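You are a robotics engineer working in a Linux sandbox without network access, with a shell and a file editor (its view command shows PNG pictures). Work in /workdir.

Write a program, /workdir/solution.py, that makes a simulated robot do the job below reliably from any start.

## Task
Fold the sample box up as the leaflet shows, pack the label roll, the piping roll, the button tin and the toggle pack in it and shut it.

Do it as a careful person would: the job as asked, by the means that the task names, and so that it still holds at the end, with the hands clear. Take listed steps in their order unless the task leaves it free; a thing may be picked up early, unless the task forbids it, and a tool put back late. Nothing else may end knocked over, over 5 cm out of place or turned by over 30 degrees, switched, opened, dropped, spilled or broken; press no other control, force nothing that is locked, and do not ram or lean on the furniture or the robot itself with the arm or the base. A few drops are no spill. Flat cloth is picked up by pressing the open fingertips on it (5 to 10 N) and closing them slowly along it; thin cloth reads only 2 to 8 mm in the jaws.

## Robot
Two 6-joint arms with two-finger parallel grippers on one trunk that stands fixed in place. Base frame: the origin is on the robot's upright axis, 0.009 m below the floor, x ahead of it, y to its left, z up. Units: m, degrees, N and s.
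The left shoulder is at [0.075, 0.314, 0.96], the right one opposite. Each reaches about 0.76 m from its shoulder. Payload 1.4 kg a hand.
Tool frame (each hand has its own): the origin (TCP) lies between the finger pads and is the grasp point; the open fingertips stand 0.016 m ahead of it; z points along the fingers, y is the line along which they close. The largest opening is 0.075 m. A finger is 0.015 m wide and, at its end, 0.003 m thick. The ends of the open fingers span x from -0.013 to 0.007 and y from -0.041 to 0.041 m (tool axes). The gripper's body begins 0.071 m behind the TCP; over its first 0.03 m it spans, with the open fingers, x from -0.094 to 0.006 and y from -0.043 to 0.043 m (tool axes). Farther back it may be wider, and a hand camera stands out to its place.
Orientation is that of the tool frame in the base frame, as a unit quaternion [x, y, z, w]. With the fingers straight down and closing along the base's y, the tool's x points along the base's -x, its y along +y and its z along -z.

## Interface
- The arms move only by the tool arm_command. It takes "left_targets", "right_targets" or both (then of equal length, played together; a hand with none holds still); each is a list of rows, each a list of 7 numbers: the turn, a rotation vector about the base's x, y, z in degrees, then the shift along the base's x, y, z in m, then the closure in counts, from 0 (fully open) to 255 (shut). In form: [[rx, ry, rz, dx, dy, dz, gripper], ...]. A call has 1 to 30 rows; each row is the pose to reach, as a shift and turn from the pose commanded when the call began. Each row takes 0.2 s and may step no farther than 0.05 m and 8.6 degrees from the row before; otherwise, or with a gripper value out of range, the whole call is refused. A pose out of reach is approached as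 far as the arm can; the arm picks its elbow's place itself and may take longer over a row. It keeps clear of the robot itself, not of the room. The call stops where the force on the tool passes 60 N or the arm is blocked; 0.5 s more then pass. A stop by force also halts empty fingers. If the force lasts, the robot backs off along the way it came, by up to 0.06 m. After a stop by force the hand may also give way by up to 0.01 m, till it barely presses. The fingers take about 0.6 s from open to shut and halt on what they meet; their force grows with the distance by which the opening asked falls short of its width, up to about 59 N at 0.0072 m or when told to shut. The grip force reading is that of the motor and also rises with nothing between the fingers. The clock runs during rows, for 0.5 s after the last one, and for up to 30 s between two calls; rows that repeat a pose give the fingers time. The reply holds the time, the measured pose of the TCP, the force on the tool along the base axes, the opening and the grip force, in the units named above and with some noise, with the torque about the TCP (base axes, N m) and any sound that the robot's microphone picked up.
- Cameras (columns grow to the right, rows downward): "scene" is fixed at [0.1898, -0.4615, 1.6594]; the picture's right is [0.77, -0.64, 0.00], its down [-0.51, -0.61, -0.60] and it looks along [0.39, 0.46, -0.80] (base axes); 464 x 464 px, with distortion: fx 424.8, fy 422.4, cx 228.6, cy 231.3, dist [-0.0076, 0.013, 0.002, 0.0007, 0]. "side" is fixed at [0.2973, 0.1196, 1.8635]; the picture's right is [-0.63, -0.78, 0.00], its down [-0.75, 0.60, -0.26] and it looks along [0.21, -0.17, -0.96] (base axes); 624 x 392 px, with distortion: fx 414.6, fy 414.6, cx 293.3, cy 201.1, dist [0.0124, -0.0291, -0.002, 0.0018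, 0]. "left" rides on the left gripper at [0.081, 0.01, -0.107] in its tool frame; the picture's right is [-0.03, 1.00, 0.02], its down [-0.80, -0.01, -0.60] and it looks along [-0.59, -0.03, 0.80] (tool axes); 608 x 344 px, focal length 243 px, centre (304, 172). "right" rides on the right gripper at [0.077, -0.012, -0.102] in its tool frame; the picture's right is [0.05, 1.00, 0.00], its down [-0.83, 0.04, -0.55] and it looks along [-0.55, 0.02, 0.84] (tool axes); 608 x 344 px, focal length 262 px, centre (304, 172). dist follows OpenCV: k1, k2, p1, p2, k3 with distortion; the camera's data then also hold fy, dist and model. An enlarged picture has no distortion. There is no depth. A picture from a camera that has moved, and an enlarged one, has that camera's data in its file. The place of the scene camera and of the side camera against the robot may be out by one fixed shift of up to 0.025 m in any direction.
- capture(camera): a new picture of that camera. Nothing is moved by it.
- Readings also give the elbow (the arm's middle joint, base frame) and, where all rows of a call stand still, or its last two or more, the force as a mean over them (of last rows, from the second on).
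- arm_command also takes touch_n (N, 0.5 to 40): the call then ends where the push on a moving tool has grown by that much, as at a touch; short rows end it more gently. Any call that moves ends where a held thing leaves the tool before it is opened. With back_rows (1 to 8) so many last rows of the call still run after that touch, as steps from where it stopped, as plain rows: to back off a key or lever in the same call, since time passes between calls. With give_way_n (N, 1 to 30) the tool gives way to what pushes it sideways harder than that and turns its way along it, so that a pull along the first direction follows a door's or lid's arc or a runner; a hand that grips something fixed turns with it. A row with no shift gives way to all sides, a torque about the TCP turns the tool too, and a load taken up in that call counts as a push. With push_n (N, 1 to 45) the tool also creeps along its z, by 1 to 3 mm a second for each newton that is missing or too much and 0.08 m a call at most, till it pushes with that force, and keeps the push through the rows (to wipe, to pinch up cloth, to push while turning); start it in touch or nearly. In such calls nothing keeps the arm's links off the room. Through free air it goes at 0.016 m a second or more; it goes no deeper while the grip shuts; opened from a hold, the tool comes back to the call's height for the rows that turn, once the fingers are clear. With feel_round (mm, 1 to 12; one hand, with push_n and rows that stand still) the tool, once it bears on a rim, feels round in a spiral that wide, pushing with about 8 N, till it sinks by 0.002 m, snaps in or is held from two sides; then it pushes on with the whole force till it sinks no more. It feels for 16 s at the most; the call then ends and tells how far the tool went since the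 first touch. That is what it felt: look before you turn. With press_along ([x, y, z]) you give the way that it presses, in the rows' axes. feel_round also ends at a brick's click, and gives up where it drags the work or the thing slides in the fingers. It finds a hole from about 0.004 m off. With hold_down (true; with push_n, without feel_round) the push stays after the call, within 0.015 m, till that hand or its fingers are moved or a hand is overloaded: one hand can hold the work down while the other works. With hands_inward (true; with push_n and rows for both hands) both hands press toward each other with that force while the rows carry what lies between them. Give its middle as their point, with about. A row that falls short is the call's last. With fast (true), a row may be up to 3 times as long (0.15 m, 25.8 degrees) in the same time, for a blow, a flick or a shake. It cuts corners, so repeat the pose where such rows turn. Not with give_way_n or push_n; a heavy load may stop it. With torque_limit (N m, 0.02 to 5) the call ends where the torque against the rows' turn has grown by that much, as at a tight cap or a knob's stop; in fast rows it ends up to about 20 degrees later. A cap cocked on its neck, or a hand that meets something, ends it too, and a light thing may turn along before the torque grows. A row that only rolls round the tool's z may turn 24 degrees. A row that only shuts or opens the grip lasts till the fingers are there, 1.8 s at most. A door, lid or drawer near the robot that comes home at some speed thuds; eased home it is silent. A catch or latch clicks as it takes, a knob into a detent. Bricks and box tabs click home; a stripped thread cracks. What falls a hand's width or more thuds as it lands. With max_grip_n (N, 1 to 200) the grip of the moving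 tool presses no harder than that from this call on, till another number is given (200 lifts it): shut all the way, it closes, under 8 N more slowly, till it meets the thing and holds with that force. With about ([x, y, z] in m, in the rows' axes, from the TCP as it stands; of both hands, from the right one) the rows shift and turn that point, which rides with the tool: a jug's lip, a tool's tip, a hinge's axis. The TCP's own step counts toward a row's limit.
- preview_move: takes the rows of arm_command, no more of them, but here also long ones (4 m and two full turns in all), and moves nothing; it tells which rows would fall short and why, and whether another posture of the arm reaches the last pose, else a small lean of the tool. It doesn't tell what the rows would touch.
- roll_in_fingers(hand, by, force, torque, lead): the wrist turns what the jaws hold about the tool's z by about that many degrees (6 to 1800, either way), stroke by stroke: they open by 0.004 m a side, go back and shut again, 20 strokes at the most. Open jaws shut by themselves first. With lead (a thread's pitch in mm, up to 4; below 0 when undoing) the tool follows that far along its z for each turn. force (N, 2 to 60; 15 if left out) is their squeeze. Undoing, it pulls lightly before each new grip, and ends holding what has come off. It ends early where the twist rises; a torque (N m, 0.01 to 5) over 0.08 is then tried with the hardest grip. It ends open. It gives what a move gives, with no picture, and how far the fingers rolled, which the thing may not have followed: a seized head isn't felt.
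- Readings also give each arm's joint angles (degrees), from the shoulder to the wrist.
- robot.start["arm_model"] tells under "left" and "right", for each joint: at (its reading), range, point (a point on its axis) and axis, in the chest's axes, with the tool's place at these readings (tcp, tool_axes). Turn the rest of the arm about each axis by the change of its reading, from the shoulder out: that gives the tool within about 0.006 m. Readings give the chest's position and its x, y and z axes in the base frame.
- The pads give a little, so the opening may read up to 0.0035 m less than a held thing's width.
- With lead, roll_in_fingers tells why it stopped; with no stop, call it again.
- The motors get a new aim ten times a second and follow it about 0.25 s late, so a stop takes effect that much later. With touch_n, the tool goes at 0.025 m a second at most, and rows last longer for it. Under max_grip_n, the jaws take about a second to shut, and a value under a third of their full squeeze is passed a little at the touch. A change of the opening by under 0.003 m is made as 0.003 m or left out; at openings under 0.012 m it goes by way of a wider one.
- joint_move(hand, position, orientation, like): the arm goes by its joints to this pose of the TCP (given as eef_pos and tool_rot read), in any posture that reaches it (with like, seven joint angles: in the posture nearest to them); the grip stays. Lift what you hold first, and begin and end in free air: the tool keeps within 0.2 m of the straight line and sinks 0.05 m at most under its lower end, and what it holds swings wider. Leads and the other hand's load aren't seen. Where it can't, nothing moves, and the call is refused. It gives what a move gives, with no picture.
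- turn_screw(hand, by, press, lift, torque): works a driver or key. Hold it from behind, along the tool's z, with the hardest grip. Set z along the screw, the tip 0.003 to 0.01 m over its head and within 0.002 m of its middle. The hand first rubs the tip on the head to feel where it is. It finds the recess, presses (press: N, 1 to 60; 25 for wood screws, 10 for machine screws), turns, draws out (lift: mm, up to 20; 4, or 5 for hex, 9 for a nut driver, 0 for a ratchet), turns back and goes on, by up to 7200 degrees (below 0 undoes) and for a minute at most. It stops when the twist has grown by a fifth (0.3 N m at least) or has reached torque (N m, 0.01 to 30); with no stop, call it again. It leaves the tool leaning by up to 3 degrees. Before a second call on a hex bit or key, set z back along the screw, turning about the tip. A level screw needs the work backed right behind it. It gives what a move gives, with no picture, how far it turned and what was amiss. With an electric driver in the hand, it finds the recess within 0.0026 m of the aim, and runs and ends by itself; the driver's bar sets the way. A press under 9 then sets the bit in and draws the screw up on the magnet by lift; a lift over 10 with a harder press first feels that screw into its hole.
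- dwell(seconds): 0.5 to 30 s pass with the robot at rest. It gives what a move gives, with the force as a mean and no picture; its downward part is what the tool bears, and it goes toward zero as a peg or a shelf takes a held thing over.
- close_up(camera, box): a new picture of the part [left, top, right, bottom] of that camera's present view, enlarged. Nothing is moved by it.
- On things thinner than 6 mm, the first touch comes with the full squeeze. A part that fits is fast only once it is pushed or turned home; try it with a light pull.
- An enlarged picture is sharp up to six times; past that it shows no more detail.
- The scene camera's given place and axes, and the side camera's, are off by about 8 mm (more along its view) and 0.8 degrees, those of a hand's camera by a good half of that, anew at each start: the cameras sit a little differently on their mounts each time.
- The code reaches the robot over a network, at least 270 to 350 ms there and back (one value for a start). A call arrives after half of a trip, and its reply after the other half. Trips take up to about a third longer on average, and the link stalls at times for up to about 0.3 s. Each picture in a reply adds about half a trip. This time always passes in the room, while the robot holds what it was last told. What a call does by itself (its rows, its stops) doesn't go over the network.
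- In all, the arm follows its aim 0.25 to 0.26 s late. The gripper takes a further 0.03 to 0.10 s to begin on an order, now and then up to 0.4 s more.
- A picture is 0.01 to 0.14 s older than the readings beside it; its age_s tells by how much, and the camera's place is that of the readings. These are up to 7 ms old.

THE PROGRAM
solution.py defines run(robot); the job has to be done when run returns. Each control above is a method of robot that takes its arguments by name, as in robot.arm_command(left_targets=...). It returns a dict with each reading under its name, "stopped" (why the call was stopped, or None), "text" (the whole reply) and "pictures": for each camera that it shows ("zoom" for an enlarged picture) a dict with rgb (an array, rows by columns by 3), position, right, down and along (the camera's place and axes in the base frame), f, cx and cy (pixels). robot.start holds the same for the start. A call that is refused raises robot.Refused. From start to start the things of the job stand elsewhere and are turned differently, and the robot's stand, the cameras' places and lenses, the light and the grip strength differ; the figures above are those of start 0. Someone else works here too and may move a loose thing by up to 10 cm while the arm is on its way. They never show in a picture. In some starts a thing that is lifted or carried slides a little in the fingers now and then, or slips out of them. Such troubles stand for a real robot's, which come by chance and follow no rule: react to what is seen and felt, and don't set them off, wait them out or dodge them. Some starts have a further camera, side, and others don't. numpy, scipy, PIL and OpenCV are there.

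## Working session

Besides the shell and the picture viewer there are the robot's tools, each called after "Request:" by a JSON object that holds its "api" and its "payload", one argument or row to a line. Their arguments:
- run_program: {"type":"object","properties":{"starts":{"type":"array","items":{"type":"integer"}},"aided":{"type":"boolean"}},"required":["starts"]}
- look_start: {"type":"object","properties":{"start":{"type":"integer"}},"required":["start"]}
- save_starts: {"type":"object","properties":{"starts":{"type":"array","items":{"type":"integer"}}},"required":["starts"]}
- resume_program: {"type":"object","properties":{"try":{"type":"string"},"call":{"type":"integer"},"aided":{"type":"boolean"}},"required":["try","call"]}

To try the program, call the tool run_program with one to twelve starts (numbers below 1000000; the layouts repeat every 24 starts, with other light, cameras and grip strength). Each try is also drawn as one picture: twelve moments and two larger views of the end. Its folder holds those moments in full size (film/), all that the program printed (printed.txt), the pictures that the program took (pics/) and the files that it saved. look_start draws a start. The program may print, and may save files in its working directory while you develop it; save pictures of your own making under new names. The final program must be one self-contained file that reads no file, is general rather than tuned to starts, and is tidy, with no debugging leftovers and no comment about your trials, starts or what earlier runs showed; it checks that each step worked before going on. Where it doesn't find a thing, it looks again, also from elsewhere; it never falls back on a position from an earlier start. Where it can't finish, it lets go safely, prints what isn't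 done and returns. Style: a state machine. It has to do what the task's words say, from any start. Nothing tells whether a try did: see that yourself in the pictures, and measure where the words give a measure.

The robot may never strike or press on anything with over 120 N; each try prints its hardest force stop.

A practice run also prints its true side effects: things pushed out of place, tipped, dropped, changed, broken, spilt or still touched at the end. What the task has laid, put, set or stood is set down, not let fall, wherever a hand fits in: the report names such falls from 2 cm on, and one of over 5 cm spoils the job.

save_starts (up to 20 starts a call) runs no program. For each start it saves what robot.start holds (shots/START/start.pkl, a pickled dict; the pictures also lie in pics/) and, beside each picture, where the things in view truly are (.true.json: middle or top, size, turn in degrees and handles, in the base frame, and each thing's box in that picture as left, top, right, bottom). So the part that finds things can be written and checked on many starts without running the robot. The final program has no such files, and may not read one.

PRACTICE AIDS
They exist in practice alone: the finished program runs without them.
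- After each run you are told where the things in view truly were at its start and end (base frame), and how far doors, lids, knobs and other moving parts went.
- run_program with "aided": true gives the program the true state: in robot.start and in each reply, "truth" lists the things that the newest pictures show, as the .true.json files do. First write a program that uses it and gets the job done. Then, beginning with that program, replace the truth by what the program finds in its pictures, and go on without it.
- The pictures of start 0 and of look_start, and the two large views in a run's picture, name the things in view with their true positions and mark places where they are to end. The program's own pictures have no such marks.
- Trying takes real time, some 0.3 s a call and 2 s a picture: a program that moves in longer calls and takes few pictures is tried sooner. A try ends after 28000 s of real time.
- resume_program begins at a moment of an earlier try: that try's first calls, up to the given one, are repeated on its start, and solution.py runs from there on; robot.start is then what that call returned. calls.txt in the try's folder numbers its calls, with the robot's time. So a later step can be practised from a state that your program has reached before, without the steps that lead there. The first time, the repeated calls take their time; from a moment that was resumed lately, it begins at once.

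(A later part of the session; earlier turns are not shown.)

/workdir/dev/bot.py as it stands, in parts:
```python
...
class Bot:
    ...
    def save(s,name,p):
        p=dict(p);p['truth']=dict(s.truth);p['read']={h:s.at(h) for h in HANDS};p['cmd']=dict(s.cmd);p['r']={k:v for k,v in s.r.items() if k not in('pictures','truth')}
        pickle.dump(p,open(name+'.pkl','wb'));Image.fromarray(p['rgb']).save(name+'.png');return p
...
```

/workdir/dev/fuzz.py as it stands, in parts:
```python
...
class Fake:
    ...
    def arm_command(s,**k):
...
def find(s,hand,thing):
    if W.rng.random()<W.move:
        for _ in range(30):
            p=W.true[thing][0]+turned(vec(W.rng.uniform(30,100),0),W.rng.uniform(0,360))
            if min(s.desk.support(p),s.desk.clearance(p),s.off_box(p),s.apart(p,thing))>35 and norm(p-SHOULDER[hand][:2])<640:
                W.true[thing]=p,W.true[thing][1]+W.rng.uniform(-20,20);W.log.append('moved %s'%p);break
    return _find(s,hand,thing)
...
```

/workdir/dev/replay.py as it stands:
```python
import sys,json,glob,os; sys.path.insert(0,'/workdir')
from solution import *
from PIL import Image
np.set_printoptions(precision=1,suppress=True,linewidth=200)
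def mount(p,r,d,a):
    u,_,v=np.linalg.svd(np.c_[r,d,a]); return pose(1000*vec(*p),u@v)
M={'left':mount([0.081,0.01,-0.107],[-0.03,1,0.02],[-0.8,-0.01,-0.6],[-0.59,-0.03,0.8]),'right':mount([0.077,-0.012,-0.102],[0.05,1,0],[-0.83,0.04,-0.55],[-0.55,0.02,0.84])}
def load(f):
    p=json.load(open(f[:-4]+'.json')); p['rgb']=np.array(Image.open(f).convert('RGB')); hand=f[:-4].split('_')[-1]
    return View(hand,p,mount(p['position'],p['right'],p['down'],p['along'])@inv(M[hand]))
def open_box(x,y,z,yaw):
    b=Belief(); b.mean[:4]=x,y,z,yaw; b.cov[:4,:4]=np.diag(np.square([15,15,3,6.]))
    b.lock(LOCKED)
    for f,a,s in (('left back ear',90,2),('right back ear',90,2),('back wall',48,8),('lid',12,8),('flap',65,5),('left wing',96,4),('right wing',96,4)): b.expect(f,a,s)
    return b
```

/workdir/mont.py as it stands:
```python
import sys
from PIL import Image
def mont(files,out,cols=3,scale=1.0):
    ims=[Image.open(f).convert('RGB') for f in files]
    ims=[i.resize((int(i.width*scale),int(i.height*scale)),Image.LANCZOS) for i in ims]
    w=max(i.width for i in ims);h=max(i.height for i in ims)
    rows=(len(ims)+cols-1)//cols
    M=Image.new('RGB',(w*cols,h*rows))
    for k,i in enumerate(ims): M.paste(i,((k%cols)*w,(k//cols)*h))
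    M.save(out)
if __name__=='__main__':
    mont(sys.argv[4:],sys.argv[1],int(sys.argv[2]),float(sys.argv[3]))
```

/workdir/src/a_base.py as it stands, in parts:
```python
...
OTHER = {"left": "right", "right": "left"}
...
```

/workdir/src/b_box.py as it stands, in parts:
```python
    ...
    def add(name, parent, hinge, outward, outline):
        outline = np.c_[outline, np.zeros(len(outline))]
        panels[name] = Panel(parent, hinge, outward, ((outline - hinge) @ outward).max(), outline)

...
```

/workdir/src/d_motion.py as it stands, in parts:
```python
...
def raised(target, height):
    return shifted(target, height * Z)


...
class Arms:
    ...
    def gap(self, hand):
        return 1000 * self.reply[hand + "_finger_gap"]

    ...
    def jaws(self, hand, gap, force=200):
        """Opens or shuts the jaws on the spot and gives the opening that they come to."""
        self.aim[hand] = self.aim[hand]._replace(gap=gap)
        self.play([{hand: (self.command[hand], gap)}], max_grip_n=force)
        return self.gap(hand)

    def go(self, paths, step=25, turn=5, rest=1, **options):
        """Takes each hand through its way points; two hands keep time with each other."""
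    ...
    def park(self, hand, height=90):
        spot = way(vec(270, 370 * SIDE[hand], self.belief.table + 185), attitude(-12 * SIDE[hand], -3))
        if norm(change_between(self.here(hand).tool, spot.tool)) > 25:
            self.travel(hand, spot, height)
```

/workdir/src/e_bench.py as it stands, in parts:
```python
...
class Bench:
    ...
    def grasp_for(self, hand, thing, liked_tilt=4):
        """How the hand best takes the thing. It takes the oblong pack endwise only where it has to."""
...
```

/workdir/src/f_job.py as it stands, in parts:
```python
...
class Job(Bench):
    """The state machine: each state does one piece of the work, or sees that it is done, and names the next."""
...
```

```bash
cd /workdir && paste <(grep capture runs/142_start5039/calls.txt | cut -d' ' -f1,2) <(ls runs/142_start5039/pics/*.png | grep -v /000_ | xargs -n1 basename) | awk '$1>440 && $1<560' | tr '\n\t' '; '; echo; sed -n '470,475p' runs/142_start5039/calls.txt | cut -c1-300; cat src/c_things.py | sed -n 1,135p
```

```text
454 1343.1 507_right.png;455 1344.3 508_left.png;458 1354.8 511_right.png;464 1368.8 517_right.png;467 1376.7 520_left.png;483 1405.2 537_left.png;486 1411.5 540_right.png;489 1418.2 543_left.png;491 1421.8 545_left.png;507 1451.7 561_left.png;510 1458.0 564_right.png;513 1464.7 568_left.png;516 1472.9 571_left.png;518 1477.5 573_left.png;520 1480.8 575_left.png;523 1488.4 578_right.png;525 1493.0 580_right.png;527 1496.3 582_right.png;532 1505.3 587_left.png;535 1511.5 590_right.png;538 1518.3 593_left.png;541 1526.3 596_left.png;543 1530.9 598_left.png;545 1534.2 600_left.png;548 1541.9 604_right.png;550 1546.5 606_right.png;552 1549.8 608_right.png;557 1558.8 613_left.png;
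470 1386.2 s arm_command
471 1387.5 s arm_command
472 1388.5 s arm_command
473 1390.0 s arm_command
474 1391.0 s arm_command
475 1392.2 s arm_command
# ------------------------------------------------------------------------------ the table's things

THINGS = ("label roll", "piping roll", "button tin", "toggle pack")
THING_HEIGHT, THING_RADIUS, TABLE_HALF_WIDTH = 20, 35, 615
TABLE_TOP, CARD = vec([1, 1, 1], [0.75, 0.56, 0.4])  # colours against the table's
Sighting = namedtuple("Sighting", "likeness place yaw")


def grid(centre, reach, cell):
    steps = [cell * np.arange(-(side // cell), side // cell + 1) for side in reach]
    return np.stack(np.meshgrid(*steps, indexing="ij"), -1) + vec(*centre)


def turned(places, yaw):
    x, y = np.moveaxis(places, -1, 0)
    return np.stack([x * cos(yaw) - y * sin(yaw), x * sin(yaw) + y * cos(yaw)], -1)


def outside_box(places, half):
    """How far places lie outside a box round the origin; negative inside."""
    over = abs(places) - half
    return norm(np.maximum(over, 0), axis=-1) + np.minimum(over.max(-1), 0)


def plan(belief, view, places, height):
    """The view's colours at a grid of places this high over the table; NaN where it does not show them."""
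    points = apply(inv(belief.camera(view)), np.insert(places, 2, belief.table + height, -1))
    pixels = view.pixels(points).astype(np.float32)
    black = view.dark & (view.colour[..., 1] < 1.2 * view.colour[..., 0])
    parts = cv2.connectedComponents(black.astype(np.uint8))[1]
    gripper = cv2.dilate(np.isin(parts, parts[-3][parts[-3] > 0]).astype(np.uint8), np.ones((7, 7)))
    colours = cv2.remap(view.colour, pixels[..., 0], pixels[..., 1], cv2.INTER_LINEAR)
    colours[~view.shows(pixels) | (points[..., 2] < 20) | (sample(gripper, pixels, 0) > 0)] = np.nan
    return colours


def looks_of(thing, step):
    """The ways that a thing may look: its yaw, how much narrower a grip has left it, and how bright it is."""
    if thing == "toggle pack":
        return product(range(0, 360, step), [1], [1])
    shapes = [(0, 1), *((yaw, 0.62) for yaw in range(0, 180, step + 15) if "roll" in thing)]
    return [(*shape, light) for shape in shapes for light in ((0.8, 0.93, 1.06) if thing == "label roll" else (1,))]


def portrait(thing, places, foot, ground, narrowed, light):
    """A thing's colours at the level of its top, and which of the places belong to it or lie close round it.

    Its long side lies along x; its foot shows shifted against its top.
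    """
    def beyond(at):
        return outside_box(at, (30, 20.5)) if thing == "toggle pack" else norm(at / (1, narrowed), axis=-1) - 25.5

    rim, white = beyond(places), (0.9, 0.88, 0.94)
    wall = np.min([beyond(places - part * foot) for part in np.linspace(0, 1, 6)], 0)
    layers = {
        "label roll": [(wall, (0.72, 0.71, 0.7)), (rim, (0.9, 0.86, 0.89)), (rim + 14.5, (0.8, 0.66, 0.58)),
                       (rim + 18, (0.94, 0.9, 0.98))],
        "piping roll": [(wall, (0.6, 0.3, 0.18)), (rim, (0.9, 0.48, 0.29)), (rim + 18.5, white)],
        "button tin": [(wall, (0.55, 0.55, 0.55)), (rim, white), (rim + 2, (0.47, 0.58, 0.92))],
        "toggle pack": [(wall, (0.2, 0.33, 0.27)), (outside_box(places + (0, 14), (23, 3.5)), (0.65, 0.72, 0.72)),
                        (outside_box(places - (0, 5), (27, 12.5)), white)],
    }[thing]
    colours = np.interp(wall, [0, 12], [0.72, 0.88])[..., None] * ground
    for outside, colour in layers:
        colours += np.clip(0.5 - outside / 3, 0, 1)[..., None] * (light * vec(*colour) - colours)
    return colours, wall < 10


def tones(colours):
    return np.sqrt(colours) @ vec([0.3, 2, 0], [0.3, -2, -2], [0.3, 0, 2])


def best_match(belief, view, thing, places, allowed, ground, foot=ZERO[:2]):
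    """The place of the grid at which the view looks most like the thing."""
    cell = places[1, 0, 0] - places[0, 0, 0]
    seen = tones(np.nan_to_num(plan(belief, view, places, THING_HEIGHT), nan=0.8)).astype(np.float32)
    sightings = []
    for yaw, *look in looks_of(thing, round(3 * cell ** 2)):
        colours, mask = portrait(thing, turned(grid((0, 0), (48, 48), cell), -yaw), turned(foot, -yaw), ground, *look)
        weights, drawn = mask / mask.sum(), tones(colours) - tones(colours[mask]).mean(0)
        common = sum(cv2.filter2D(seen[..., tone], -1, drawn[..., tone] * weights) for tone in range(3))
        spread = cv2.filter2D((seen ** 2).sum(2), -1, weights) - (cv2.filter2D(seen, -1, weights) ** 2).sum(2)
        likeness = allowed * 2 * common / (spread + (drawn[mask] ** 2).sum(1).mean())
        best = np.unravel_index(likeness.argmax(), likeness.shape)
        sightings.append(Sighting(likeness[best], places[best], yaw))
    return max(sightings, key=lambda sighting: sighting.likeness)


def sight(belief, views, thing, places, allowed=lambda places: True, grounds=(TABLE_TOP,)):
    """Seeks the thing over a coarse grid in each view and on each ground, then closely round the best places."""
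    near, sightings = grid((0, 0), (80, 80), 1), []
    rough = [(best_match(belief, view, thing, places, allowed(places), ground), view, ground)
             for view, ground in product(views, grounds)]
    for (_, place, _), view, ground in sorted(rough, key=lambda found: found[0].likeness)[-3:]:
        camera = belief.camera(view)[:3, 3]
        foot = (camera[:2] - place) * THING_HEIGHT / (camera[2] - belief.table)
        close = (norm(near, axis=-1) < 36) & allowed(place + near)
        sightings.append(best_match(belief, view, thing, place + near, close, ground, foot))
    return max(sightings, key=lambda sighting: sighting.likeness)


def optimise(score, centre, spread, count=400, rounds=8):
    """A state that scores highly, found by drawing ever closer round the best ones so far."""
    random = np.random.default_rng(0)
    states = centre + spread * random.uniform(-1, 1, (10 * count, len(centre)))
    for shrink in 0.25 * 0.6 ** np.arange(rounds):
        best = states[np.argsort(score(states))[-count // 10:]]
        states = np.r_[best, best.repeat(10, 0) + shrink * spread * random.normal(size=(count, len(centre)))]
    return best[-1]


def off_stand(stand, places):
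    return outside_box(turned(places - stand[..., :2], -stand[..., 2]) - (0, 200), (210, 200))


class Desk:
    """The table's edges and the leaflet's stand, as some views show them."""

    CELL = 5
    PLACES = grid((550, 0), (500, 850), CELL)

    def __init__(self, belief, views):
        def chart(feature, height):
            total = seen = 0
            for view in views:
                values = feature(np.log(plan(belief, view, self.PLACES, height)))
                rays = np.insert(self.PLACES, 2, belief.table, -1) - belief.camera(view)[:3, 3]
                weight = np.isfinite(values) * unit(rays)[..., 2] ** 4
                total, seen = total + weight * np.nan_to_num(values), seen + weight
            return cv2.blur(total / (seen + 1e-3), (3, 3))

        def brown(logs):
            return np.clip(logs @ vec(2, -1, -1) / 0.25 - 1, -1, 1)

        def pale_green(logs):
```

```bash
cd /workdir && python3 mont.py /tmp/m1.png 2 1 runs/142_start5039/pics/{520_left,543_left,545_left,568_left,571_left,573_left}.png; sed -n '465,507p' runs/142_start5039/calls.txt | cut -d' ' -f1,2,4 | sed 's/arm_command/a/' | tr '\n' ';'
```

```text
465 1373.4 a;466 1376.4 a;467 1376.7 capture;468 1379.4 a;469 1380.6 a;470 1386.2 a;471 1387.5 a;472 1388.5 a;473 1390.0 a;474 1391.0 a;475 1392.2 a;476 1393.2 a;477 1394.5 a;478 1395.7 a;479 1396.8 a;480 1398.8 a;481 1402.0 a;482 1404.9 a;483 1405.2 capture;484 1408.3 a;485 1411.2 a;486 1411.5 capture;487 1414.6 a;488 1417.9 a;489 1418.2 capture;490 1421.4 a;491 1421.8 capture;492 1424.4 a;493 1425.6 a;494 1428.6 a;495 1429.8 a;496 1430.9 a;497 1435.5 a;498 1436.5 joint_move;499 1437.5 joint_move;500 1439.7 a;501 1441.0 a;502 1442.2 a;503 1443.2 a;504 1445.3 a;505 1448.5 a;506 1451.4 a;507 1451.7 capture;
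```

View /tmp/m1.png

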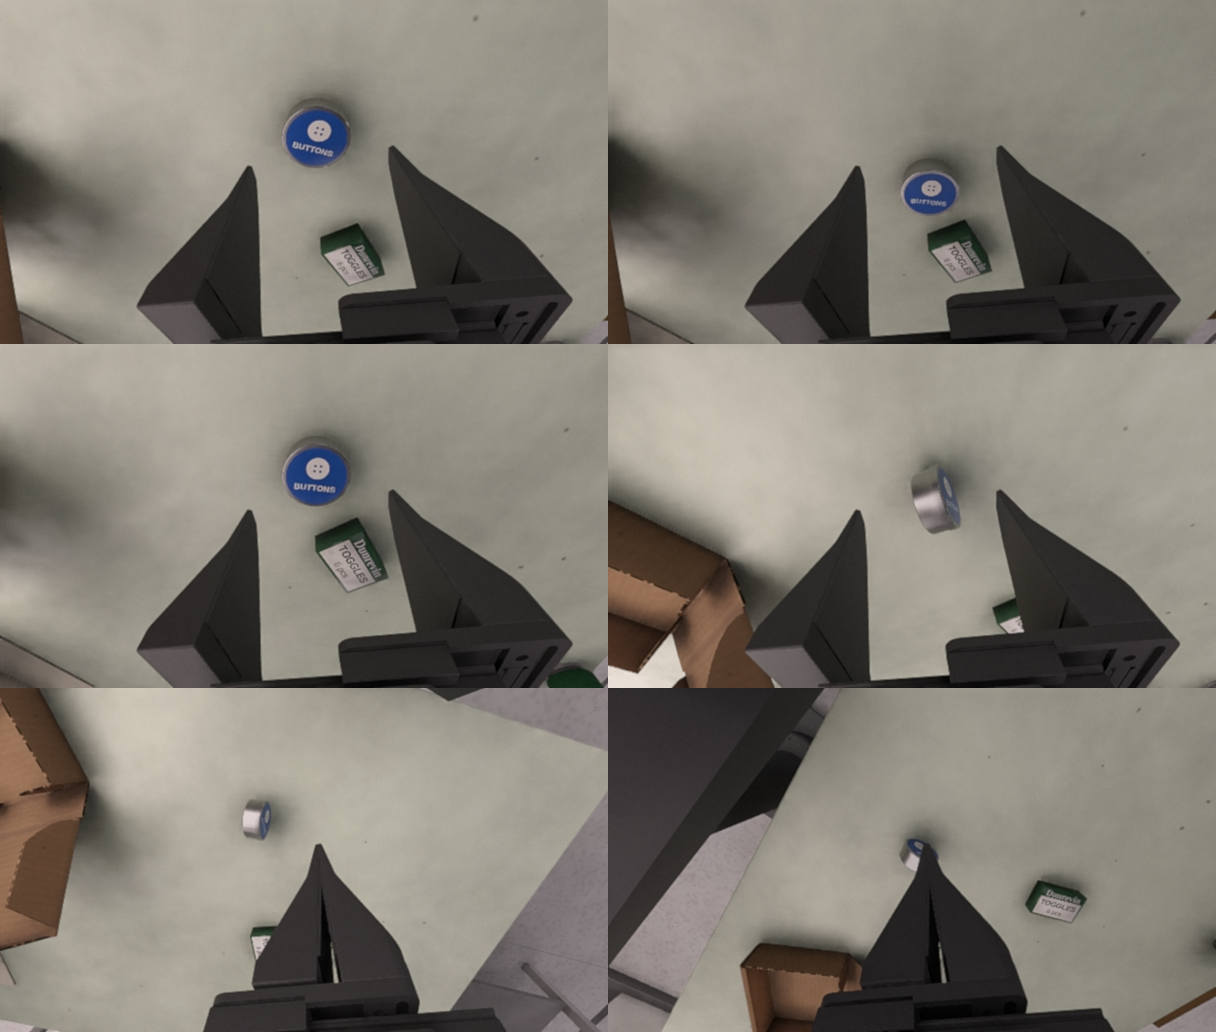

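```bash
cd /workdir; cat > dev/peek2.py <<'EOF'
import numpy as np,cv2,pickle
from PIL import Image
def shot(robot,hand,at):
    ims=[]
    for cam in('scene','side'):
        try: p=robot.capture(camera=cam)['pictures'][cam]
        except Exception: continue
        d=np.array(at)-p['position'];u,v=[p['f']*(d@p[k])/(d@p['along'])+p[c] for k,c in(('right','cx'),('down','cy'))]
        try: ims.append(cv2.resize(robot.close_up(camera=cam,box=[int(u-35),int(v-35),int(u+35),int(v+35)])['pictures']['zoom']['rgb'],(344,344)))
        except Exception: pass
    r=robot.capture(camera=hand)
    print(*[(t['name'],t['centre'],t.get('size'),t.get('tilt')) for t in r.get('truth',[]) if 'tin' in t['name'] or 'toggle' in t['name']])
    return np.hstack(ims+[r['pictures'][hand]['rgb']])
def run(robot):
    h='left';s=robot.start;print(s[h+'_eef_pos'],s[h+'_tool_rot'],s[h+'_finger_gap'],s[h+'_contact_force'])
    a=shot(robot,h,s[h+'_eef_pos'])
    s=robot.arm_command(**{h+'_targets':[[0,0,0,0,0,0,255]]},max_grip_n=7);print(s[h+'_eef_pos'],s[h+'_finger_gap'],s[h+'_finger_force'],s[h+'_contact_force'])
    Image.fromarray(np.vstack([a,shot(robot,h,s[h+'_eef_pos'])])).save('peek.png')
EOF
cp dev/peek2.py solution.py; paste <(grep capture runs/142_start5023/calls.txt | cut -d' ' -f1) <(ls runs/142_start5023/pics/*.png | grep -v /000_ | xargs -n1 basename) | awk '$1>470 || ($1>25 && $1<110)' | tr '\n\t' '; '; cat dev/last_overview.py
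```

```text
26 035_right.png;28 038_right.png;38 051_right.png;40 054_right.png;50 066_right.png;53 070_left.png;63 082_left.png;65 085_left.png;70 091_left.png;72 093_left.png;77 099_left.png;80 103_right.png;89 114_right.png;96 123_right.png;99 127_left.png;104 132_left.png;107 136_right.png;478 534_right.png;479 535_left.png;482 538_right.png;488 544_right.png;491 547_left.png;499 556_right.png;505 562_left.png;509 566_right.png;512 569_left.png;520 578_right.png;526 584_left.png;530 588_right.png;533 591_right.png;541 599_left.png;547 605_right.png;550 609_right.png;553 612_right.png;561 620_left.png;567 626_right.png;570 629_right.png;573 632_right.png;579 638_right.png;581 641_right.png;584 644_left.png;602 662_right.png;620 680_left.png;621 681_right.png;# last picture taken from the overview pose (right hand, above the box) of each run
import sys; sys.path.insert(0,'/workdir/dev')
from replay import *
for d in sys.argv[1:]:
    fs=[f for f in sorted(glob.glob(d+'/pics/*_right.png'))[-16:] for t in [load(f).tool] if -.996<t[2,2]<-.955 and 845<t[2,3]<915 and abs(t[1,3])<130]
    print(fs[-1])
```

Request:
{"api": "resume_program", "payload": {
  "try": "142_start5039",
  "call": 469,
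  "aided": true
}}

```text
start 5039: the program ran to its end; ended at 1391 s after 11 calls; force stops 0; side effects: the hand isn't clear of trim buttons; picture: runs/143_start5039/film.png
truly, at the start (base frame, m): sample box middle [0.437, 0.104, 0.744], turned -61.0 degrees; label roll middle [0.53, -0.238, 0.752]; sample box inside top [0.438, 0.105, 0.746], turned -61.0 degrees; piping roll middle [0.389, -0.148, 0.753]; button tin middle [0.391, 0.31, 0.753], turned 67.0 degrees; toggle pack middle [0.524, 0.407, 0.753], turned 32.0 degrees; sample box left side middle [0.384, 0.201, 0.744], turned to 0.0 degrees (shut 90.0, open 0.0); sample box left front ear middle [0.298, 0.154, 0.744], turned to -0.0 degrees (shut 90.0, open 0.0); sample box left back ear middle [0.467, 0.246, 0.744], turned to 0.0 degrees (shut 90.0, open 0.0); sample box front wall middle [0.353, 0.059, 0.744], turned to -0.0 degrees (shut 90.0, open 0.0); sample box wall top middle [0.329, 0.046, 0.744], turned to -0.0 degrees (shut 90.0, open 0.0); sample box inner wall middle [0.306, 0.033, 0.744], turned to 0.0 degrees (shut 90.0, open 0.0); sample box back wall middle [0.52, 0.15, 0.744], turned to -0.0 degrees (shut 90.0, open 0.0); sample box left lid wing middle [0.554, 0.282, 0.744], turned to 0.0 degrees (shut 90.0, open 0.0); sample box right side middle [0.489, 0.008, 0.744], turned to 0.0 degrees (shut 90.0, open 0.0); sample box lid middle [0.599, 0.193, 0.744], turned to -0.0 degrees (shut 90.0, open 0.0)
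truly, at the end (base frame, m): sample box middle [0.403, 0.004, 0.744], turned -50.0 degrees; label roll middle [0.523, -0.293, 0.752]; sample box inside top [0.405, 0.005, 0.746], turned -50.0 degrees; piping roll middle [0.388, -0.295, 0.753]; button tin middle [0.442, 0.371, 0.753], turned 85.0 degrees; toggle pack middle [0.524, 0.407, 0.753], turned 32.0 degrees; sample box left lid wing middle [0.462, 0.158, 0.838], turned to 99.5 degrees (shut 90.0, open 0.0); sample box left back ear middle [0.417, 0.094, 0.768], turned to 90.2 degrees (shut 90.0, open 0.0); sample box lid middle [0.521, 0.104, 0.823], turned to 0.4 degrees (shut 90.0, open 0.0); sample box left side middle [0.348, 0.07, 0.768], turned to 90.7 degrees (shut 90.0, open 0.0); sample box lid flap middle [0.552, 0.13, 0.887], turned to 69.0 degrees (shut 90.0, open 0.0); sample box back wall middle [0.471, 0.062, 0.761], turned to 43.4 degrees (shut 90.0, open 0.0); sample box wall top middle [0.351, -0.04, 0.792], turned to 82.6 degrees (shut 90.0, open 0.0); sample box right back ear middle [0.494, 0.003, 0.768], turned to 90.0 degrees (shut 90.0, open 0.0); sample box front wall middle [0.349, -0.042, 0.768], turned to 89.4 degrees (shut 90.0, open 0.0); sample box right lid wing middle [0.565, 0.035, 0.838], turned to 94.3 degrees (shut 90.0, open 0.0)
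truly, parts that move: sample box left side turns from 90 (shut) to 0 (open) degrees: 0 at the start, 0 to 138.9 on the way, 90.7 at the end; sample box left front ear turns from 90 (shut) to 0 (open) degrees: -0 at the start, -9.1 to 149.6 on the way, 89.6 at the end; sample box left back ear turns from 90 (shut) to 0 (open) degrees: 0 at the start, -9.1 to 154.2 on the way, 90.2 at the end; sample box front wall turns from 90 (shut) to 0 (open) degrees: -0 at the start, -0 to 91.1 on the way, 89.4 at the end; sample box wall top turns from 90 (shut) to 0 (open) degrees: -0 at the start, -0 to 97.2 on the way, 82.6 at the end; sample box inner wall turns from 90 (shut) to 0 (open) degrees: 0 at the start, 0 to 109.7 on the way, 96.5 at the end; sample box back wall turns from 90 (shut) to 0 (open) degrees: -0 at the start, -0.9 to 90.6 on the way, 43.4 at the end; sample box left lid wing turns from 90 (shut) to 0 (open) degrees: 0 at the start, 0 to 168.5 on the way, 99.5 at the end
[0.3928, 0.3634, 0.7626] [-0.099, 0.992, -0.007, -0.078] 0.075 [-1.1, 0.5, 1.2]
('button tin', [0.442, 0.371, 0.753], [0.047, 0.047, 0.02], 0) ('toggle pack', [0.524, 0.407, 0.753], [0.061, 0.041, 0.021], 0)
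[0.3924, 0.363, 0.7617] 0.0 0.2 [-2.2, -0.2, 1.2]
('button tin', [0.442, 0.371, 0.753], [0.047, 0.047, 0.02], 0) ('toggle pack', [0.524, 0.407, 0.753], [0.061, 0.041, 0.021], 0)
```

```bash
cd /workdir && cp dev/final_142.py solution.py; python3 mont.py /tmp/m1.png 2 1 runs/142_start5023/pics/{569_left,578_right,584_left,588_right}.png; sed -n '491,498p;512,526p' runs/142_start5023/calls.txt | cut -d' ' -f1,2,4 | sed 's/arm_command/a/' | tr '\n' ';'; echo; ls -d runs/12[1-9]*; head -c 1500 runs/129*/log.txt | cut -c1-200 | head -40
```

```text
491 1438.9 capture;492 1441.5 a;493 1442.8 a;494 1446.3 a;495 1447.6 a;496 1448.6 a;497 1451.7 a;498 1458.2 a;512 1499.5 capture;513 1507.0 a;514 1508.2 a;515 1511.7 a;516 1513.4 a;517 1514.5 a;518 1518.7 a;519 1522.8 a;520 1523.1 capture;521 1526.9 a;522 1531.9 a;523 1534.0 a;524 1536.1 a;525 1538.3 a;526 1538.7 capture;
runs/121_start53
runs/122_start53
runs/123_start25
runs/124_start25
runs/125_start25
runs/126_start25
runs/127_start25
runs/127_start32
runs/127_start35
runs/127_start48
runs/127_start55
runs/128_start25
runs/129_start25
runs/129_start35
runs/129_start48
==> runs/129_start25/log.txt <==
== survey 0 t0
1 look_round:4 | box[499  20 744 130   0]
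2 look_round:4 | 
3 view_from:3 | 
4 TIPS False [0. 0. 0. 0. 0. 0.]
4 SEE l search q1.00 moved [388 -42  -2] err [ 6  6 -3  4]
5 view_from:3 | 
6 TIPS True [ 4.9  0.3 -2.6  0.1  0.  -0.2]
6 SEE l  q0.99 moved [ 6  1 -3] err [ 0  4 -1  1]
7 view_from:3 | 
8 SEE l  q0.98 moved [ 0 -4  1] err [-5  4  2  1]
9 view_from:3 | 
10 SEE l  q1.00 moved [0 2 0] err [-8  5  3  0]
11 view_from:3 | 
12 SEE l  q1.00 moved [0 0 0] err [-8  5  3  0]
13 view_from:3 | 
14 SEE l  q0.98 moved [ 0  0 -1] err [-8  4  5  0]
15 view_from:3 | 
16 TIPS True [ 6.3 -0.9 -5.7  0.1  0.  -0.1]
16 SEE r  q0.99 moved [-1  2  6] err [-9  1  2  0]
17 view_from:3 | 
18 SEE r  q1.00 moved [3 4 0] err [-8  1  0  0]
19 view_from:3 | 
20 SEE r  q0.99 moved [ 1  1 -1] err [-7  2 -1  0]
21 view_from:3 | 
22 SEE r  q1.00 moved [ 1 -1 -1] err [-9  0 -1  0]
23 view_from:3 | 
24 SEE r  q1.00 moved [0 0 0] err [-9  0 -1  0]
25 view_from:3 | 
26 SEE r  q1.00 moved [1 1 0] err [-9  0 -1  0]
26 SIGHT label roll 0.73 [ 499. -380.] [-9.  2.]
26 SIGHT piping roll 0.88 [285. 121.] [-9.  2.]
26 SIGHT button tin 0.88 [ 300. -300.] [-8. -2.]
26 SIGHT toggle pack 0.79 [465. 223.] [-9. -1.]
== exp 26 t72
27 find:4 l[ 169 -110   57] g75/0 | 
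28 SIGHT toggle pack 0.77 [502. 295.] [-7. -1.]
29 find:4 l[ 205 -187   58] g75/0 | 
30 SIGHT toggle pack 0.74 [501. 297.] [-8.  1.]
```

View /tmp/m1.png

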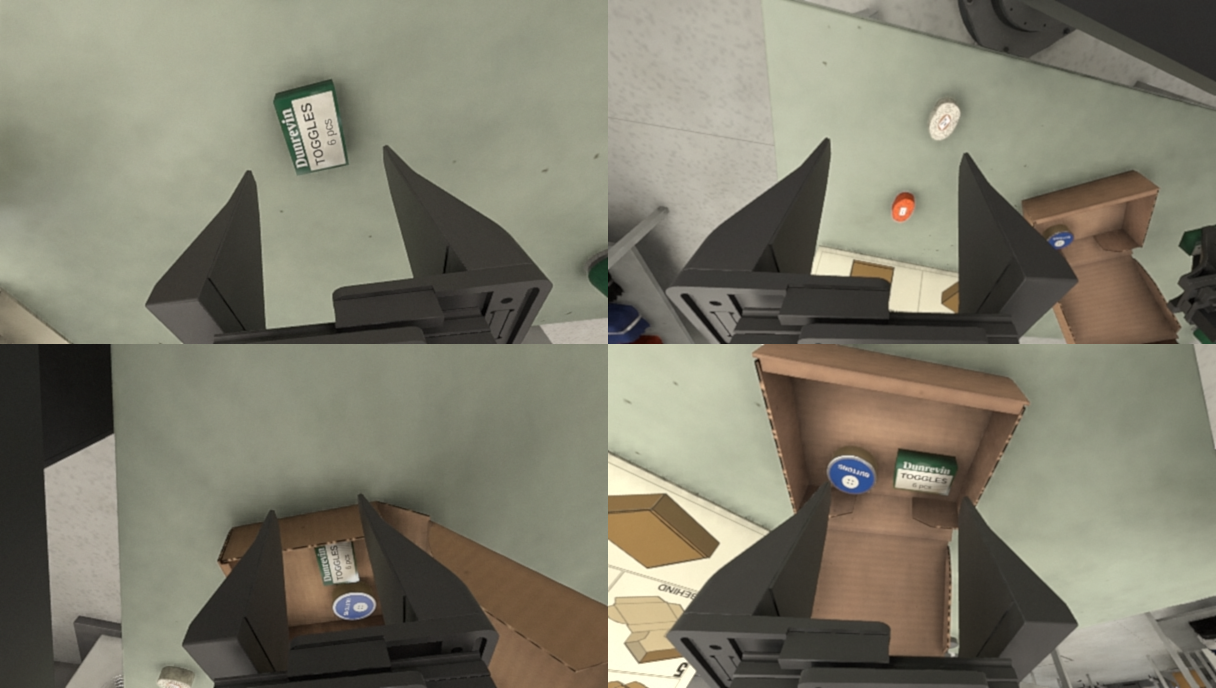

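```bash
cd /workdir && for r in 123_start25 125_start25 128_start25 129_start35; do echo "=== $r"; grep -vE "^[0-9]+ (SEE|TIPS|SIGHT|view_from|look_round|find)" runs/$r/log.txt | grep -vE "^[0-9]+ +\| *$" | cut -c1-420 | tail -n 22 | head -c 2600; done; python3 - <<'EOF'
import pickle,glob
S=set()
for d in sorted(glob.glob('/workdir/runs/1[0-3]*_start*')):
    fs=sorted(glob.glob(d+'/0[23]*.pkl'))
    if fs:
        t=pickle.load(open(fs[-1],'rb'))['truth']
        S.add(tuple(tuple(t[n]['size']) for n in('toggle pack','button tin','label roll','piping roll') if n in t))
print(*S,sep='\n')
EOF
```

```text
=== 123_start25
94  l[ 172 -112    5] g28/10 | 
95  l[ 172 -112    5] g52/0 | 
96  l[ 172 -112    5] g28/12 | 
97  l[ 172 -112    5] g54/0 | 
98  l[ 172 -112    5] g29/7 | 
99  l[ 172 -112    5] g55/0 | 
100  l[ 172 -112    5] g28/14 | 
101  l[ 172 -112    5] g56/0 | 
102  l[ 172 -112    5] g28/11 | 
103  l[ 172 -112    5] g50/0 | 
104  l[ 172 -112    5] g28/11 | 
105  l[ 172 -112    5] g52/0 | 
106  l[ 172 -112    5] g29/7 | 
107  l[ 172 -112    5] g52/0 | 
108  l[ 172 -112    5] g28/14 | 
## lim 12 28.4/12 (2.4s) 28.8/8 28.4/10 28.4/12 28.8/7 28.4/14 28.4/11 28.4/11 28.8/7 28.4/14
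== end None 108
109 let_go:5 l[ 172 -112    5] g28/13 | 
110 let_go:5 | 
111 let_go:14 l[ 171 -112    5] g58/0 | 
112 let_go:16 l[ 171 -112   70] g58/0 | 
113 let_go:17 | 
=== 125_start25
140  l[ 171 -112    4] g42/0 | 
141  l[ 171 -112    4] g38/0 | 
142  l[ 171 -112    4] g42/0 | 
143  l[ 171 -112    4] g38/0 | 
144  l[ 171 -112    4] g42/0 | 
145  l[ 171 -112    4] g36/0 | 
146  l[ 171 -112    4] g42/0 | 
147  l[ 171 -112    4] g36/0 | 
148  l[ 171 -112    4] g42/0 | 
149  l[ 171 -112    4] g36/0 | 
150  l[ 171 -112    4] g42/0 | 
151  l[ 171 -112    4] g36/0 | 
152  l[ 171 -112    4] g42/0 | 
153  l[ 171 -112    4] g36/0 | 
154  l[ 171 -112    4] g42/0 | 
155  l[ 171 -112    4] g36/0 | 
== end None 155
156 let_go:5 l[ 171 -111    5] g74/0 | 
157 let_go:5 | 
158 let_go:14 l[ 171 -111    5] g74/0 | 
159 let_go:16 l[ 171 -112   70] g74/0 | 
160 let_go:17 | 
=== 128_start25
160  l[ 171 -113    4] g56/0 | 
161  l[ 171 -113    4] g30/7 | 
168  l[ 168 -112    7] g30/7 | 
169  l[ 170 -114    7] g30/7 | 
170  l[ 170 -114    6] g57/0 | 
171  l[ 171 -113    4] g30/2 | 
178  l[ 168 -112    7] g30/3 | 
179  l[ 170 -114    6] g30/2 | 
180  l[ 170 -114    6] g58/0 | 
181  l[ 170 -114    6] g29/20 | 
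188  l[ 169 -112    6] g30/6 | 
189  l[ 172 -112    6] g30/5 | 
190  l[ 171 -112    6] g55/0 | 
191  l[ 171 -112    6] g29/21 | 
198  l[ 169 -111    7] g29/6 | 
199  l[ 169 -114    7] g29/6 | 
== end None 199
200 let_go:5 l[ 169 -113    8] g29/6 | 
201 let_go:5 | 
202 let_go:14 l[ 169 -113    8] g59/0 | 
203 let_go:16 l[ 167 -113   74] g59/0 | 
204 let_go:17 | 
=== 129_start35
191  r[-34 420   0] g38/12 F[  0   0 -22] | 
193  r[-34 420   0] g38/4 F[  0   0 -22] | 
194  r[-35 419   2] g38/6 F[  0   0 -11] | 
195  r[-33 419   1] g38/5 | 
196  r[-32 419   1] g56/0 | 
197  r[-34 419   6] g56/0 | 
## 38.4/12 38.4/13 38.1/4 38.4/6 38.4/5
198  r[-34 419   7] g53/0 | 
199  r[-34 420   0] g53/0 F[  0   0 -22] | 
200  r[-34 420   0] g49/10 F[  0   0 -22] | 
202  r[-35 420   1] g46/7 F[  0   0 -22] | 
203  r[-35 419   2] g45/3 F[  0   0 -11] | 
204  r[-31 420   1] g38/4 | 
205  r[-28 424   1] g56/0 | 
206  r[-33 419  37] g57/0 | 
## 48.6/10 48.6/9 45.8/7 45.4/3 38.4/4
== end None 206
207 let_go:5 | 
208 let_go:5 r[-32 419  36] g57/0 | 
209 let_go:14 r[-33 420  36] g75/0 | 
210 let_go:16 | 
211 let_go:17 | Traceback (most recent call last):
  File "<stdin>", line 7, in <module>
  File "<stdin>", line 7, in <genexpr>
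KeyError: 'size'
```

```bash
cd /workdir && for r in 123_start25 125_start25 128_start25 129_start25; do echo "=== $r"; grep -vE "^[0-9]+ (SEE|TIPS|SIGHT|view_from|look_round|find|let_go)" runs/$r/log.txt | grep -oE "g[0-9]+/[0-9]+|heard.*|^##.*" | cut -c1-200 | tr '\n' ' ' | head -c 1700; echo; done; python3 - <<'EOF'
import pickle,glob
S=set()
for d in sorted(glob.glob('/workdir/runs/1[0-3]*_start*')):
    fs=sorted(glob.glob(d+'/0[23]*.pkl'))
    if fs:
        t=pickle.load(open(fs[-1],'rb'))['truth']
        S.add(tuple(tuple(t[n].get('size',())) for n in('toggle pack','button tin') if n in t))
print(*S,sep='\n')
EOF
```

```text
=== 123_start25
g75/0 g39/5 g51/0 g39/2 g52/0 g38/7 g53/0 g39/3 g54/0 g35/14 g55/0 heard: crack g32/5 g56/0 g33/2 g50/0 g33/4 g50/0 g33/2 g52/0 g32/7 g53/0 g33/3 g54/0 g31/6 g56/0 g32/2 g56/0 g32/4 g50/0 g32/2 ## lim 3 38.8/5 (3.5s) 39.2/2 38.4/7 38.8/3 35.2/14 32.4/5 ! 32.8/2 32.8/4 32.8/2 32.0/7 32.8/3 31.2/6 32.0/2 31.6/4 32.0/2 g50/0 g31/11 g51/0 g31/7 g52/0 g31/6 g53/0 g30/8 g54/0 g30/5 g55/0 g30/8 g56/0 g30/10 g50/0 g30/11 g51/0 g30/21 g52/0 g29/9 g54/0 g29/6 g54/0 g29/6 g55/0 g29/9 g56/0 g29/7 g50/0 g29/6 ## lim 7 31.2/11 (2.2s) 31.2/7 30.8/6 30.4/8 30.4/5 30.0/8 29.6/10 29.6/11 29.6/21 29.2/9 29.2/6 28.8/6 28.8/9 28.8/7 28.8/6 g50/0 g28/12 g51/0 g29/8 g52/0 g28/10 g52/0 g28/12 g54/0 g29/7 g55/0 g28/14 g56/0 g28/11 g50/0 g28/11 g52/0 g29/7 g52/0 g28/14 ## lim 12 28.4/12 (2.4s) 28.8/8 28.4/10 28.4/12 28.8/7 28.4/14 28.4/11 28.4/11 28.8/7 28.4/14 
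=== 125_start25
g75/0 g48/0 g43/0 g48/0 g43/0 g47/0 g43/0 g47/0 g43/0 g47/0 g42/0 g47/0 g42/0 g46/0 g42/0 g46/0 g41/0 g46/0 g41/0 g45/0 g41/0 g45/0 g40/0 g45/0 g40/0 g45/0 g40/0 g44/0 g40/0 g44/0 g39/2 g43/0 g38/8 g44/0 g39/1 g43/0 g39/1 g43/0 g39/0 g43/0 g39/0 g43/0 g39/0 g43/0 g39/2 g43/0 g39/1 g43/0 g38/9 g43/0 g39/1 g43/0 g39/0 g43/0 g39/0 g43/0 g38/2 g42/0 g38/0 heard: crack g42/0 g38/0 g42/0 g38/0 g42/0 g38/0 g42/0 g38/0 g42/0 g38/0 g42/0 g38/0 g42/0 g38/0 g42/0 g38/0 g42/0 g38/0 g42/0 g38/0 g42/0 g38/0 g42/0 g38/0 g42/0 g38/0 g42/0 g38/0 g42/0 g38/0 g42/0 g38/0 g42/0 g38/0 g42/0 g38/0 g42/0 g38/0 g42/0 g38/0 g42/0 g38/0 g42/0 g38/0 g42/0 g38/0 g42/0 g38/0 g42/0 g38/0 g42/0 g38/0 g42/0 g38/0 g42/0 g38/0 g42/0 g36/0 g42/0 g36/0 g42/0 g36/0 g42/0 g36/0 g42/0 g36/0 g42/0 g36/0 
=== 128_start25
g75/0 g55/0 g38/9 g38/10 g38/9 g56/0 g38/4 g38/3 g38/4 g58/0 g34/20 heard: crack g32/6 g32/6 g58/0 g32/6 g32/6 g32/6 g55/0 g32/4 g32/5 g32/5 g56/0 g32/6 g32/5 g32/5 g57/0 g31/9 g31/9 g31/10 g58/0 g32/3 g32/4 g32/3 g55/0 g32/4 g32/5 g32/5 g56/0 g31/6 g31/6 g31/6 g57/0 g30/5 g30/4 g30/4 g58/0 g30/5 g30/6 g30/6 g55/0 g30/9 g30/9 g30/10 g56/0 g30/7 g30/7 g30/7 g57/0 g30/2 g30/3 g30/2 g58/0 g29/20 g30/6 g30/5 g55/0 g29/21 g29/6 g29/6 
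=== 129_start25
g75/0 g53/0 g53/0 g52/12 g46/13 g42/5 g38/8 g56/0 g56/0 ## 52.0/12 52.0/12 46.4/13 41.6/5 38.4/8 g52/0 g52/0 g51/11 g46/10 g36/21 g32/6 heard: crack g56/0 g56/0 ## 51.2/11 51.2/12 46.4/10 36.4/21 32.4/6! g52/0 g52/0 g51/12 g48/12 g42/5 g32/4 g56/0 g56/0 ## 51.2/12 51.2/12 47.6/12 42.4/5 32.4/4 g74/0 g52/0 g52/0 g52/12 g46/12 g41/5 g31/7 g56/0 g56/0 ## 51.6/12 51.6/12 46.0/12 40.8/5 31.2/7 g52/0 g52/0 g51/12 g46/13 g41/5 g31/7 g56/0 g56/0 ## 51.2/12 51.2/12 46.0/13 40.8/5 31.2/7 g52/0 g52/0 g51/12 g48/12 g41/3 g32/3 g56/0 g56/0 ## 51.2/12 51.2/12 47.6/12 41.2/3 31.6/3 g75/0 g53/0 g53/0 g52/11 g46/12 g41/4 g31/5 g56/0 g56/0 ## 51.6/11 51.6/11 46.0/12 40.8/4 31.2/5 g52/0 g52/0 g51/12 g46/11 g34/3 g31/8 g56/0 g56/0 ## 51.2/12 51.2/12 46.4/11 34.0/3 31.2/8 g52/0 g52/0 g51/12 g47/12 g42/5 g31/4 g56/0 g56/0 ## 51.2/12 51.2/12 47.2/12 42.0/5 30.8/4 g75/0 g53/0 g53/0 g52/12 g46/13 g41/5 g31/2 g56/0 g56/0 ## 52.0/12 52.0/13 46.4/13 41.2/5 31.2/2 g53/0 g53/0 g52/12 g46/11 g41/5 g31/3 g56/0 g56/0 ## 52.0/12 52.0/12 46.4/11 41.2/5 31.2/3 g52/0 g52/0 g51/12 g45/12 g40/4 g30/7 g56/0 g56/0 ## 50.8/12 50.8/11 45.2/12 40.0/4 30.4/7 g74/0 g53/0 g52/0 g52/12 g46/13 g40/5 g31/5 g56/0 g56/0 ## 51.6/12 51.6/12 46.4/13 40.4/5 30.8/5 g52/0 g52/0 g49/12 g45/12 g40/5 g31/6 g56/0 g56/0 ## 49.2/12 49.2/12 45.2/12 40.4/5 30.8/6 g52/0 g52/0 g50/11 g45/12 g40/4 g30/7 g56/0 g56/0 ## 50.4/11 50.4/11 45.2/12 39.6/4 30.4/7 g74/0 g53/0 g53/0 g51/11 g48/12 g42/6 g31/6 g56/0 g56/0 ## 51.2/11 51.2/11 48.0/12 42.4/6 30.8/6 g52/0 g52/0 g51/12 g45/12 g31/7 g31/6 g56/0 g56/0 ## 50.8/12 50.8/12 45.2/12 30.8/7 30.8/6 g52/0 g52/0 g50/12 g45/12 g40/5 g30/7 g56/0 g56/0 ## 50.4/12 50.4/12 44.8/12 40.0/5 30.4/7 
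((0.057, 0.039, 0.019), (0.046, 0.046, 0.019))
((0.067, 0.045, 0.019), (0.051, 0.051, 0.019))
((0.062, 0.042, 0.019), (0.052, 0.052, 0.02))
((0.058, 0.039, 0.02), (0.052, 0.052, 0.02))
((0.06, 0.041, 0.019), (0.052, 0.052, 0.02))
((0.062, 0.042, 0.02), (0.053, 0.053, 0.019))
((0.058, 0.04, 0.02), (0.053, 0.053, 0.02))
((0.058, 0.039, 0.019), (0.054, 0.054, 0.019))
((0.059, 0.04, 0.019), (0.049, 0.049, 0.019))
((0.062, 0.042, 0.022), (0.046, 0.046, 0.019))
()
((0.066, 0.045, 0.021), (0.053, 0.053, 0.021))
((0.063, 0.043, 0.019), (0.052, 0.052, 0.02))
((0.06, 0.04, 0.022), (0.047, 0.047, 0.022))
```

```bash
cd /workdir && ls runs/123_start25/state*; cat > src/z_exp.py <<'EOF'
def exp(self):
    a,h,t=self.arms,'left','toggle pack';out=[]
    def J(g):
        a.heard='';w=a.jaws(h,g,7);return w,a.reply[h+'_finger_force']
    def S(): return '%.1f/%.0f'%(a.gap(h),a.reply[h+'_finger_force'])+'!'*('crack' in a.heard)
    a.park(OTHER[h]);self.find(h,t);g=self.grasp_for(h,t).target
    a.go({h:[raised(g,28),raised(g,3)]},step=10);J(50)
    for target in range(44,34,-1):
        J(target+6);w,f=J(target);out.append('%d:%s'%(target,S()))
        if f>=3: break
    print(*out)
    for less,n in((0,20),(1,20),(2,20),(4,12)):
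        out=[]
        for i in range(n):
            J(target-less+7);c='!'*('crack' in a.heard);J(target-less);s=S()
            if i%4==0: a.go({h:[raised(g,10),raised(g,3)]},step=10);s+='>'+S()
            out.append(c+s)
            if '!' in out[-1]: print(target-less,*out);return
        print(target-less,*out)
Job.exp=exp
EOF
./build "resume='123_start25/state26',ticks=1,fails=0,state='exp'"; grep -n "def raised" -A3 src/*.py; grep -n "def shifted" -A4 src/*.py;  grep -n "def way" -A6 src/*.py; grep -n "def attitude" -A6 src/*.py
```

```text
runs/123_start25/state0
runs/123_start25/state108
runs/123_start25/state26
src/d_motion.py:22:def raised(target, height):
src/d_motion.py-23-    return shifted(target, height * Z)
src/d_motion.py-24-
src/d_motion.py-25-
--
src/e_bench.py:288:    def raised_sides(self):
src/e_bench.py-289-        return [flank for flank in FLANK if self.belief.angle(flank + " side") > 55]
src/e_bench.py-290-
src/e_bench.py-291-    def carry(self, route):
src/d_motion.py:18:def shifted(target, shift):
src/d_motion.py-19-    return target._replace(tool=pose(shift) @ target.tool, push=ZERO)
src/d_motion.py-20-
src/d_motion.py-21-
src/d_motion.py-22-def raised(target, height):
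src/d_motion.py:9:def way(place, axes, gap=None, push=ZERO, point=TIP):
src/d_motion.py-10-    """The way point that puts a point of the tool at a place."""
src/d_motion.py-11-    return Way(pose(place - axes @ point, axes), gap, push, point)
src/d_motion.py-12-
src/d_motion.py-13-
src/d_motion.py-14-def framed(frame, target):
src/d_motion.py-15-    return target._replace(tool=frame @ target.tool, push=frame[:3, :3] @ target.push)
src/a_base.py:193:def attitude(heading, tilt=0.0, lean=0.0):
src/a_base.py-194-    """The axes of a tool that points down, its camera looking towards the heading.
src/a_base.py-195-
src/a_base.py-196-    With tilt the fingers point that way too; with lean they point to the left of it.
src/a_base.py-197-    """
src/a_base.py-198-    return rot(heading * Z) @ rot(lean * X) @ rot(-tilt * Y) @ FINGERS_DOWN
src/a_base.py-199-
```

Request:
{"api": "resume_program", "payload": {
  "try": "123_start25",
  "call": 26,
  "aided": true
}}

```text
start 25: the program ran to its end; ended at 133 s after 38 calls; force stops 0; side effects: trim toggles broken; picture: runs/144_start25/film.png
truly, at the start (base frame, m): sample box middle [0.499, 0.02, 0.744], turned 130.0 degrees; label roll middle [0.508, -0.382, 0.753]; sample box inside top [0.498, 0.019, 0.746], turned 130.0 degrees; piping roll middle [0.294, 0.119, 0.752]; button tin middle [0.308, -0.298, 0.753], turned -124.0 degrees; toggle pack middle [0.474, 0.224, 0.753], turned 146.0 degrees; sample box lid flap middle [0.292, -0.154, 0.744], turned to 0.0 degrees (shut 90.0, open 0.0); sample box lid middle [0.358, -0.099, 0.744], turned to 0.0 degrees (shut 90.0, open 0.0); sample box right back ear middle [0.356, 0.043, 0.744], turned to 0.0 degrees (shut 90.0, open 0.0); sample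 box right lid wing middle [0.291, -0.025, 0.744], turned to 0.0 degrees (shut 90.0, open 0.0); sample box right side middle [0.428, 0.104, 0.744], turned to 0.0 degrees (shut 90.0, open 0.0); sample box left lid wing middle [0.42, -0.177, 0.744], turned to 0.0 degrees (shut 90.0, open 0.0); sample box back wall middle [0.427, -0.041, 0.744], turned to -0.0 degrees (shut 90.0, open 0.0); sample box left back ear middle [0.498, -0.125, 0.744], turned to 0.0 degrees (shut 90.0, open 0.0); sample box right front ear middle [0.503, 0.167, 0.744], turned to -0.0 degrees (shut 90.0, open 0.0); sample box front wall middle [0.572, 0.082, 0.744], turned to -0.0 degrees (shut 90.0, open 0.0)
truly, at the end (base frame, m): sample box middle [0.499, 0.02, 0.744], turned 130.0 degrees; label roll middle [0.508, -0.382, 0.753]; sample box inside top [0.498, 0.019, 0.746], turned 130.0 degrees; piping roll middle [0.294, 0.119, 0.752]; button tin middle [0.308, -0.298, 0.753], turned -124.0 degrees; toggle pack middle [0.473, 0.222, 0.753], turned 144.0 degrees; sample box lid flap middle [0.292, -0.154, 0.744], turned to 0.0 degrees (shut 90.0, open 0.0); sample box left lid wing middle [0.42, -0.177, 0.744], turned to 0.0 degrees (shut 90.0, open 0.0); sample box lid middle [0.358, -0.099, 0.744], turned to 0.0 degrees (shut 90.0, open 0.0); sample box right front ear middle [0.503, 0.167, 0.744], turned to -0.0 degrees (shut 90.0, open 0.0); sample box right side middle [0.428, 0.104, 0.744], turned to 0.0 degrees (shut 90.0, open 0.0); sample box left back ear middle [0.498, -0.125, 0.744], turned to 0.0 degrees (shut 90.0, open 0.0); sample box right back ear middle [0.356, 0.043, 0.744], turned to 0.0 degrees (shut 90.0, open 0.0); sample box right lid wing middle [0.291, -0.025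, 0.744], turned to 0.0 degrees (shut 90.0, open 0.0); sample box back wall middle [0.427, -0.041, 0.744], turned to -0.0 degrees (shut 90.0, open 0.0); leaflet middle [0.698, -0.455, 0.875], turned -91.0 degrees
truly, parts that move: sample box lid flap turns from 90 (shut) to 0 (open) degrees: 0 at the start, 0 to 0 on the way, 0 at the end; sample box lid turns from 90 (shut) to 0 (open) degrees: 0 at the start, 0 to 0 on the way, 0 at the end; sample box right back ear turns from 90 (shut) to 0 (open) degrees: 0 at the start, 0 to 0 on the way, 0 at the end; sample box right lid wing turns from 90 (shut) to 0 (open) degrees: 0 at the start, 0 to 0 on the way, 0 at the end; sample box right side turns from 90 (shut) to 0 (open) degrees: 0 at the start, 0 to 0 on the way, 0 at the end; sample box left lid wing turns from 90 (shut) to 0 (open) degrees: 0 at the start, 0 to 0 on the way, 0 at the end; sample box back wall turns from 90 (shut) to 0 (open) degrees: -0 at the start, -0 to -0 on the way, -0 at the end; sample box left back ear turns from 90 (shut) to 0 (open) degrees: 0 at the start, 0 to 0 on the way, 0 at the end
44:43.6/0 43:42.8/0 42:40.8/0 41:39.6/0 40:39.6/0 39:39.2/1 38:38.8/4
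38 38.4/4>74.4/0 38.4/5 38.4/5 38.4/5 37.6/0!>74.8/0!
```

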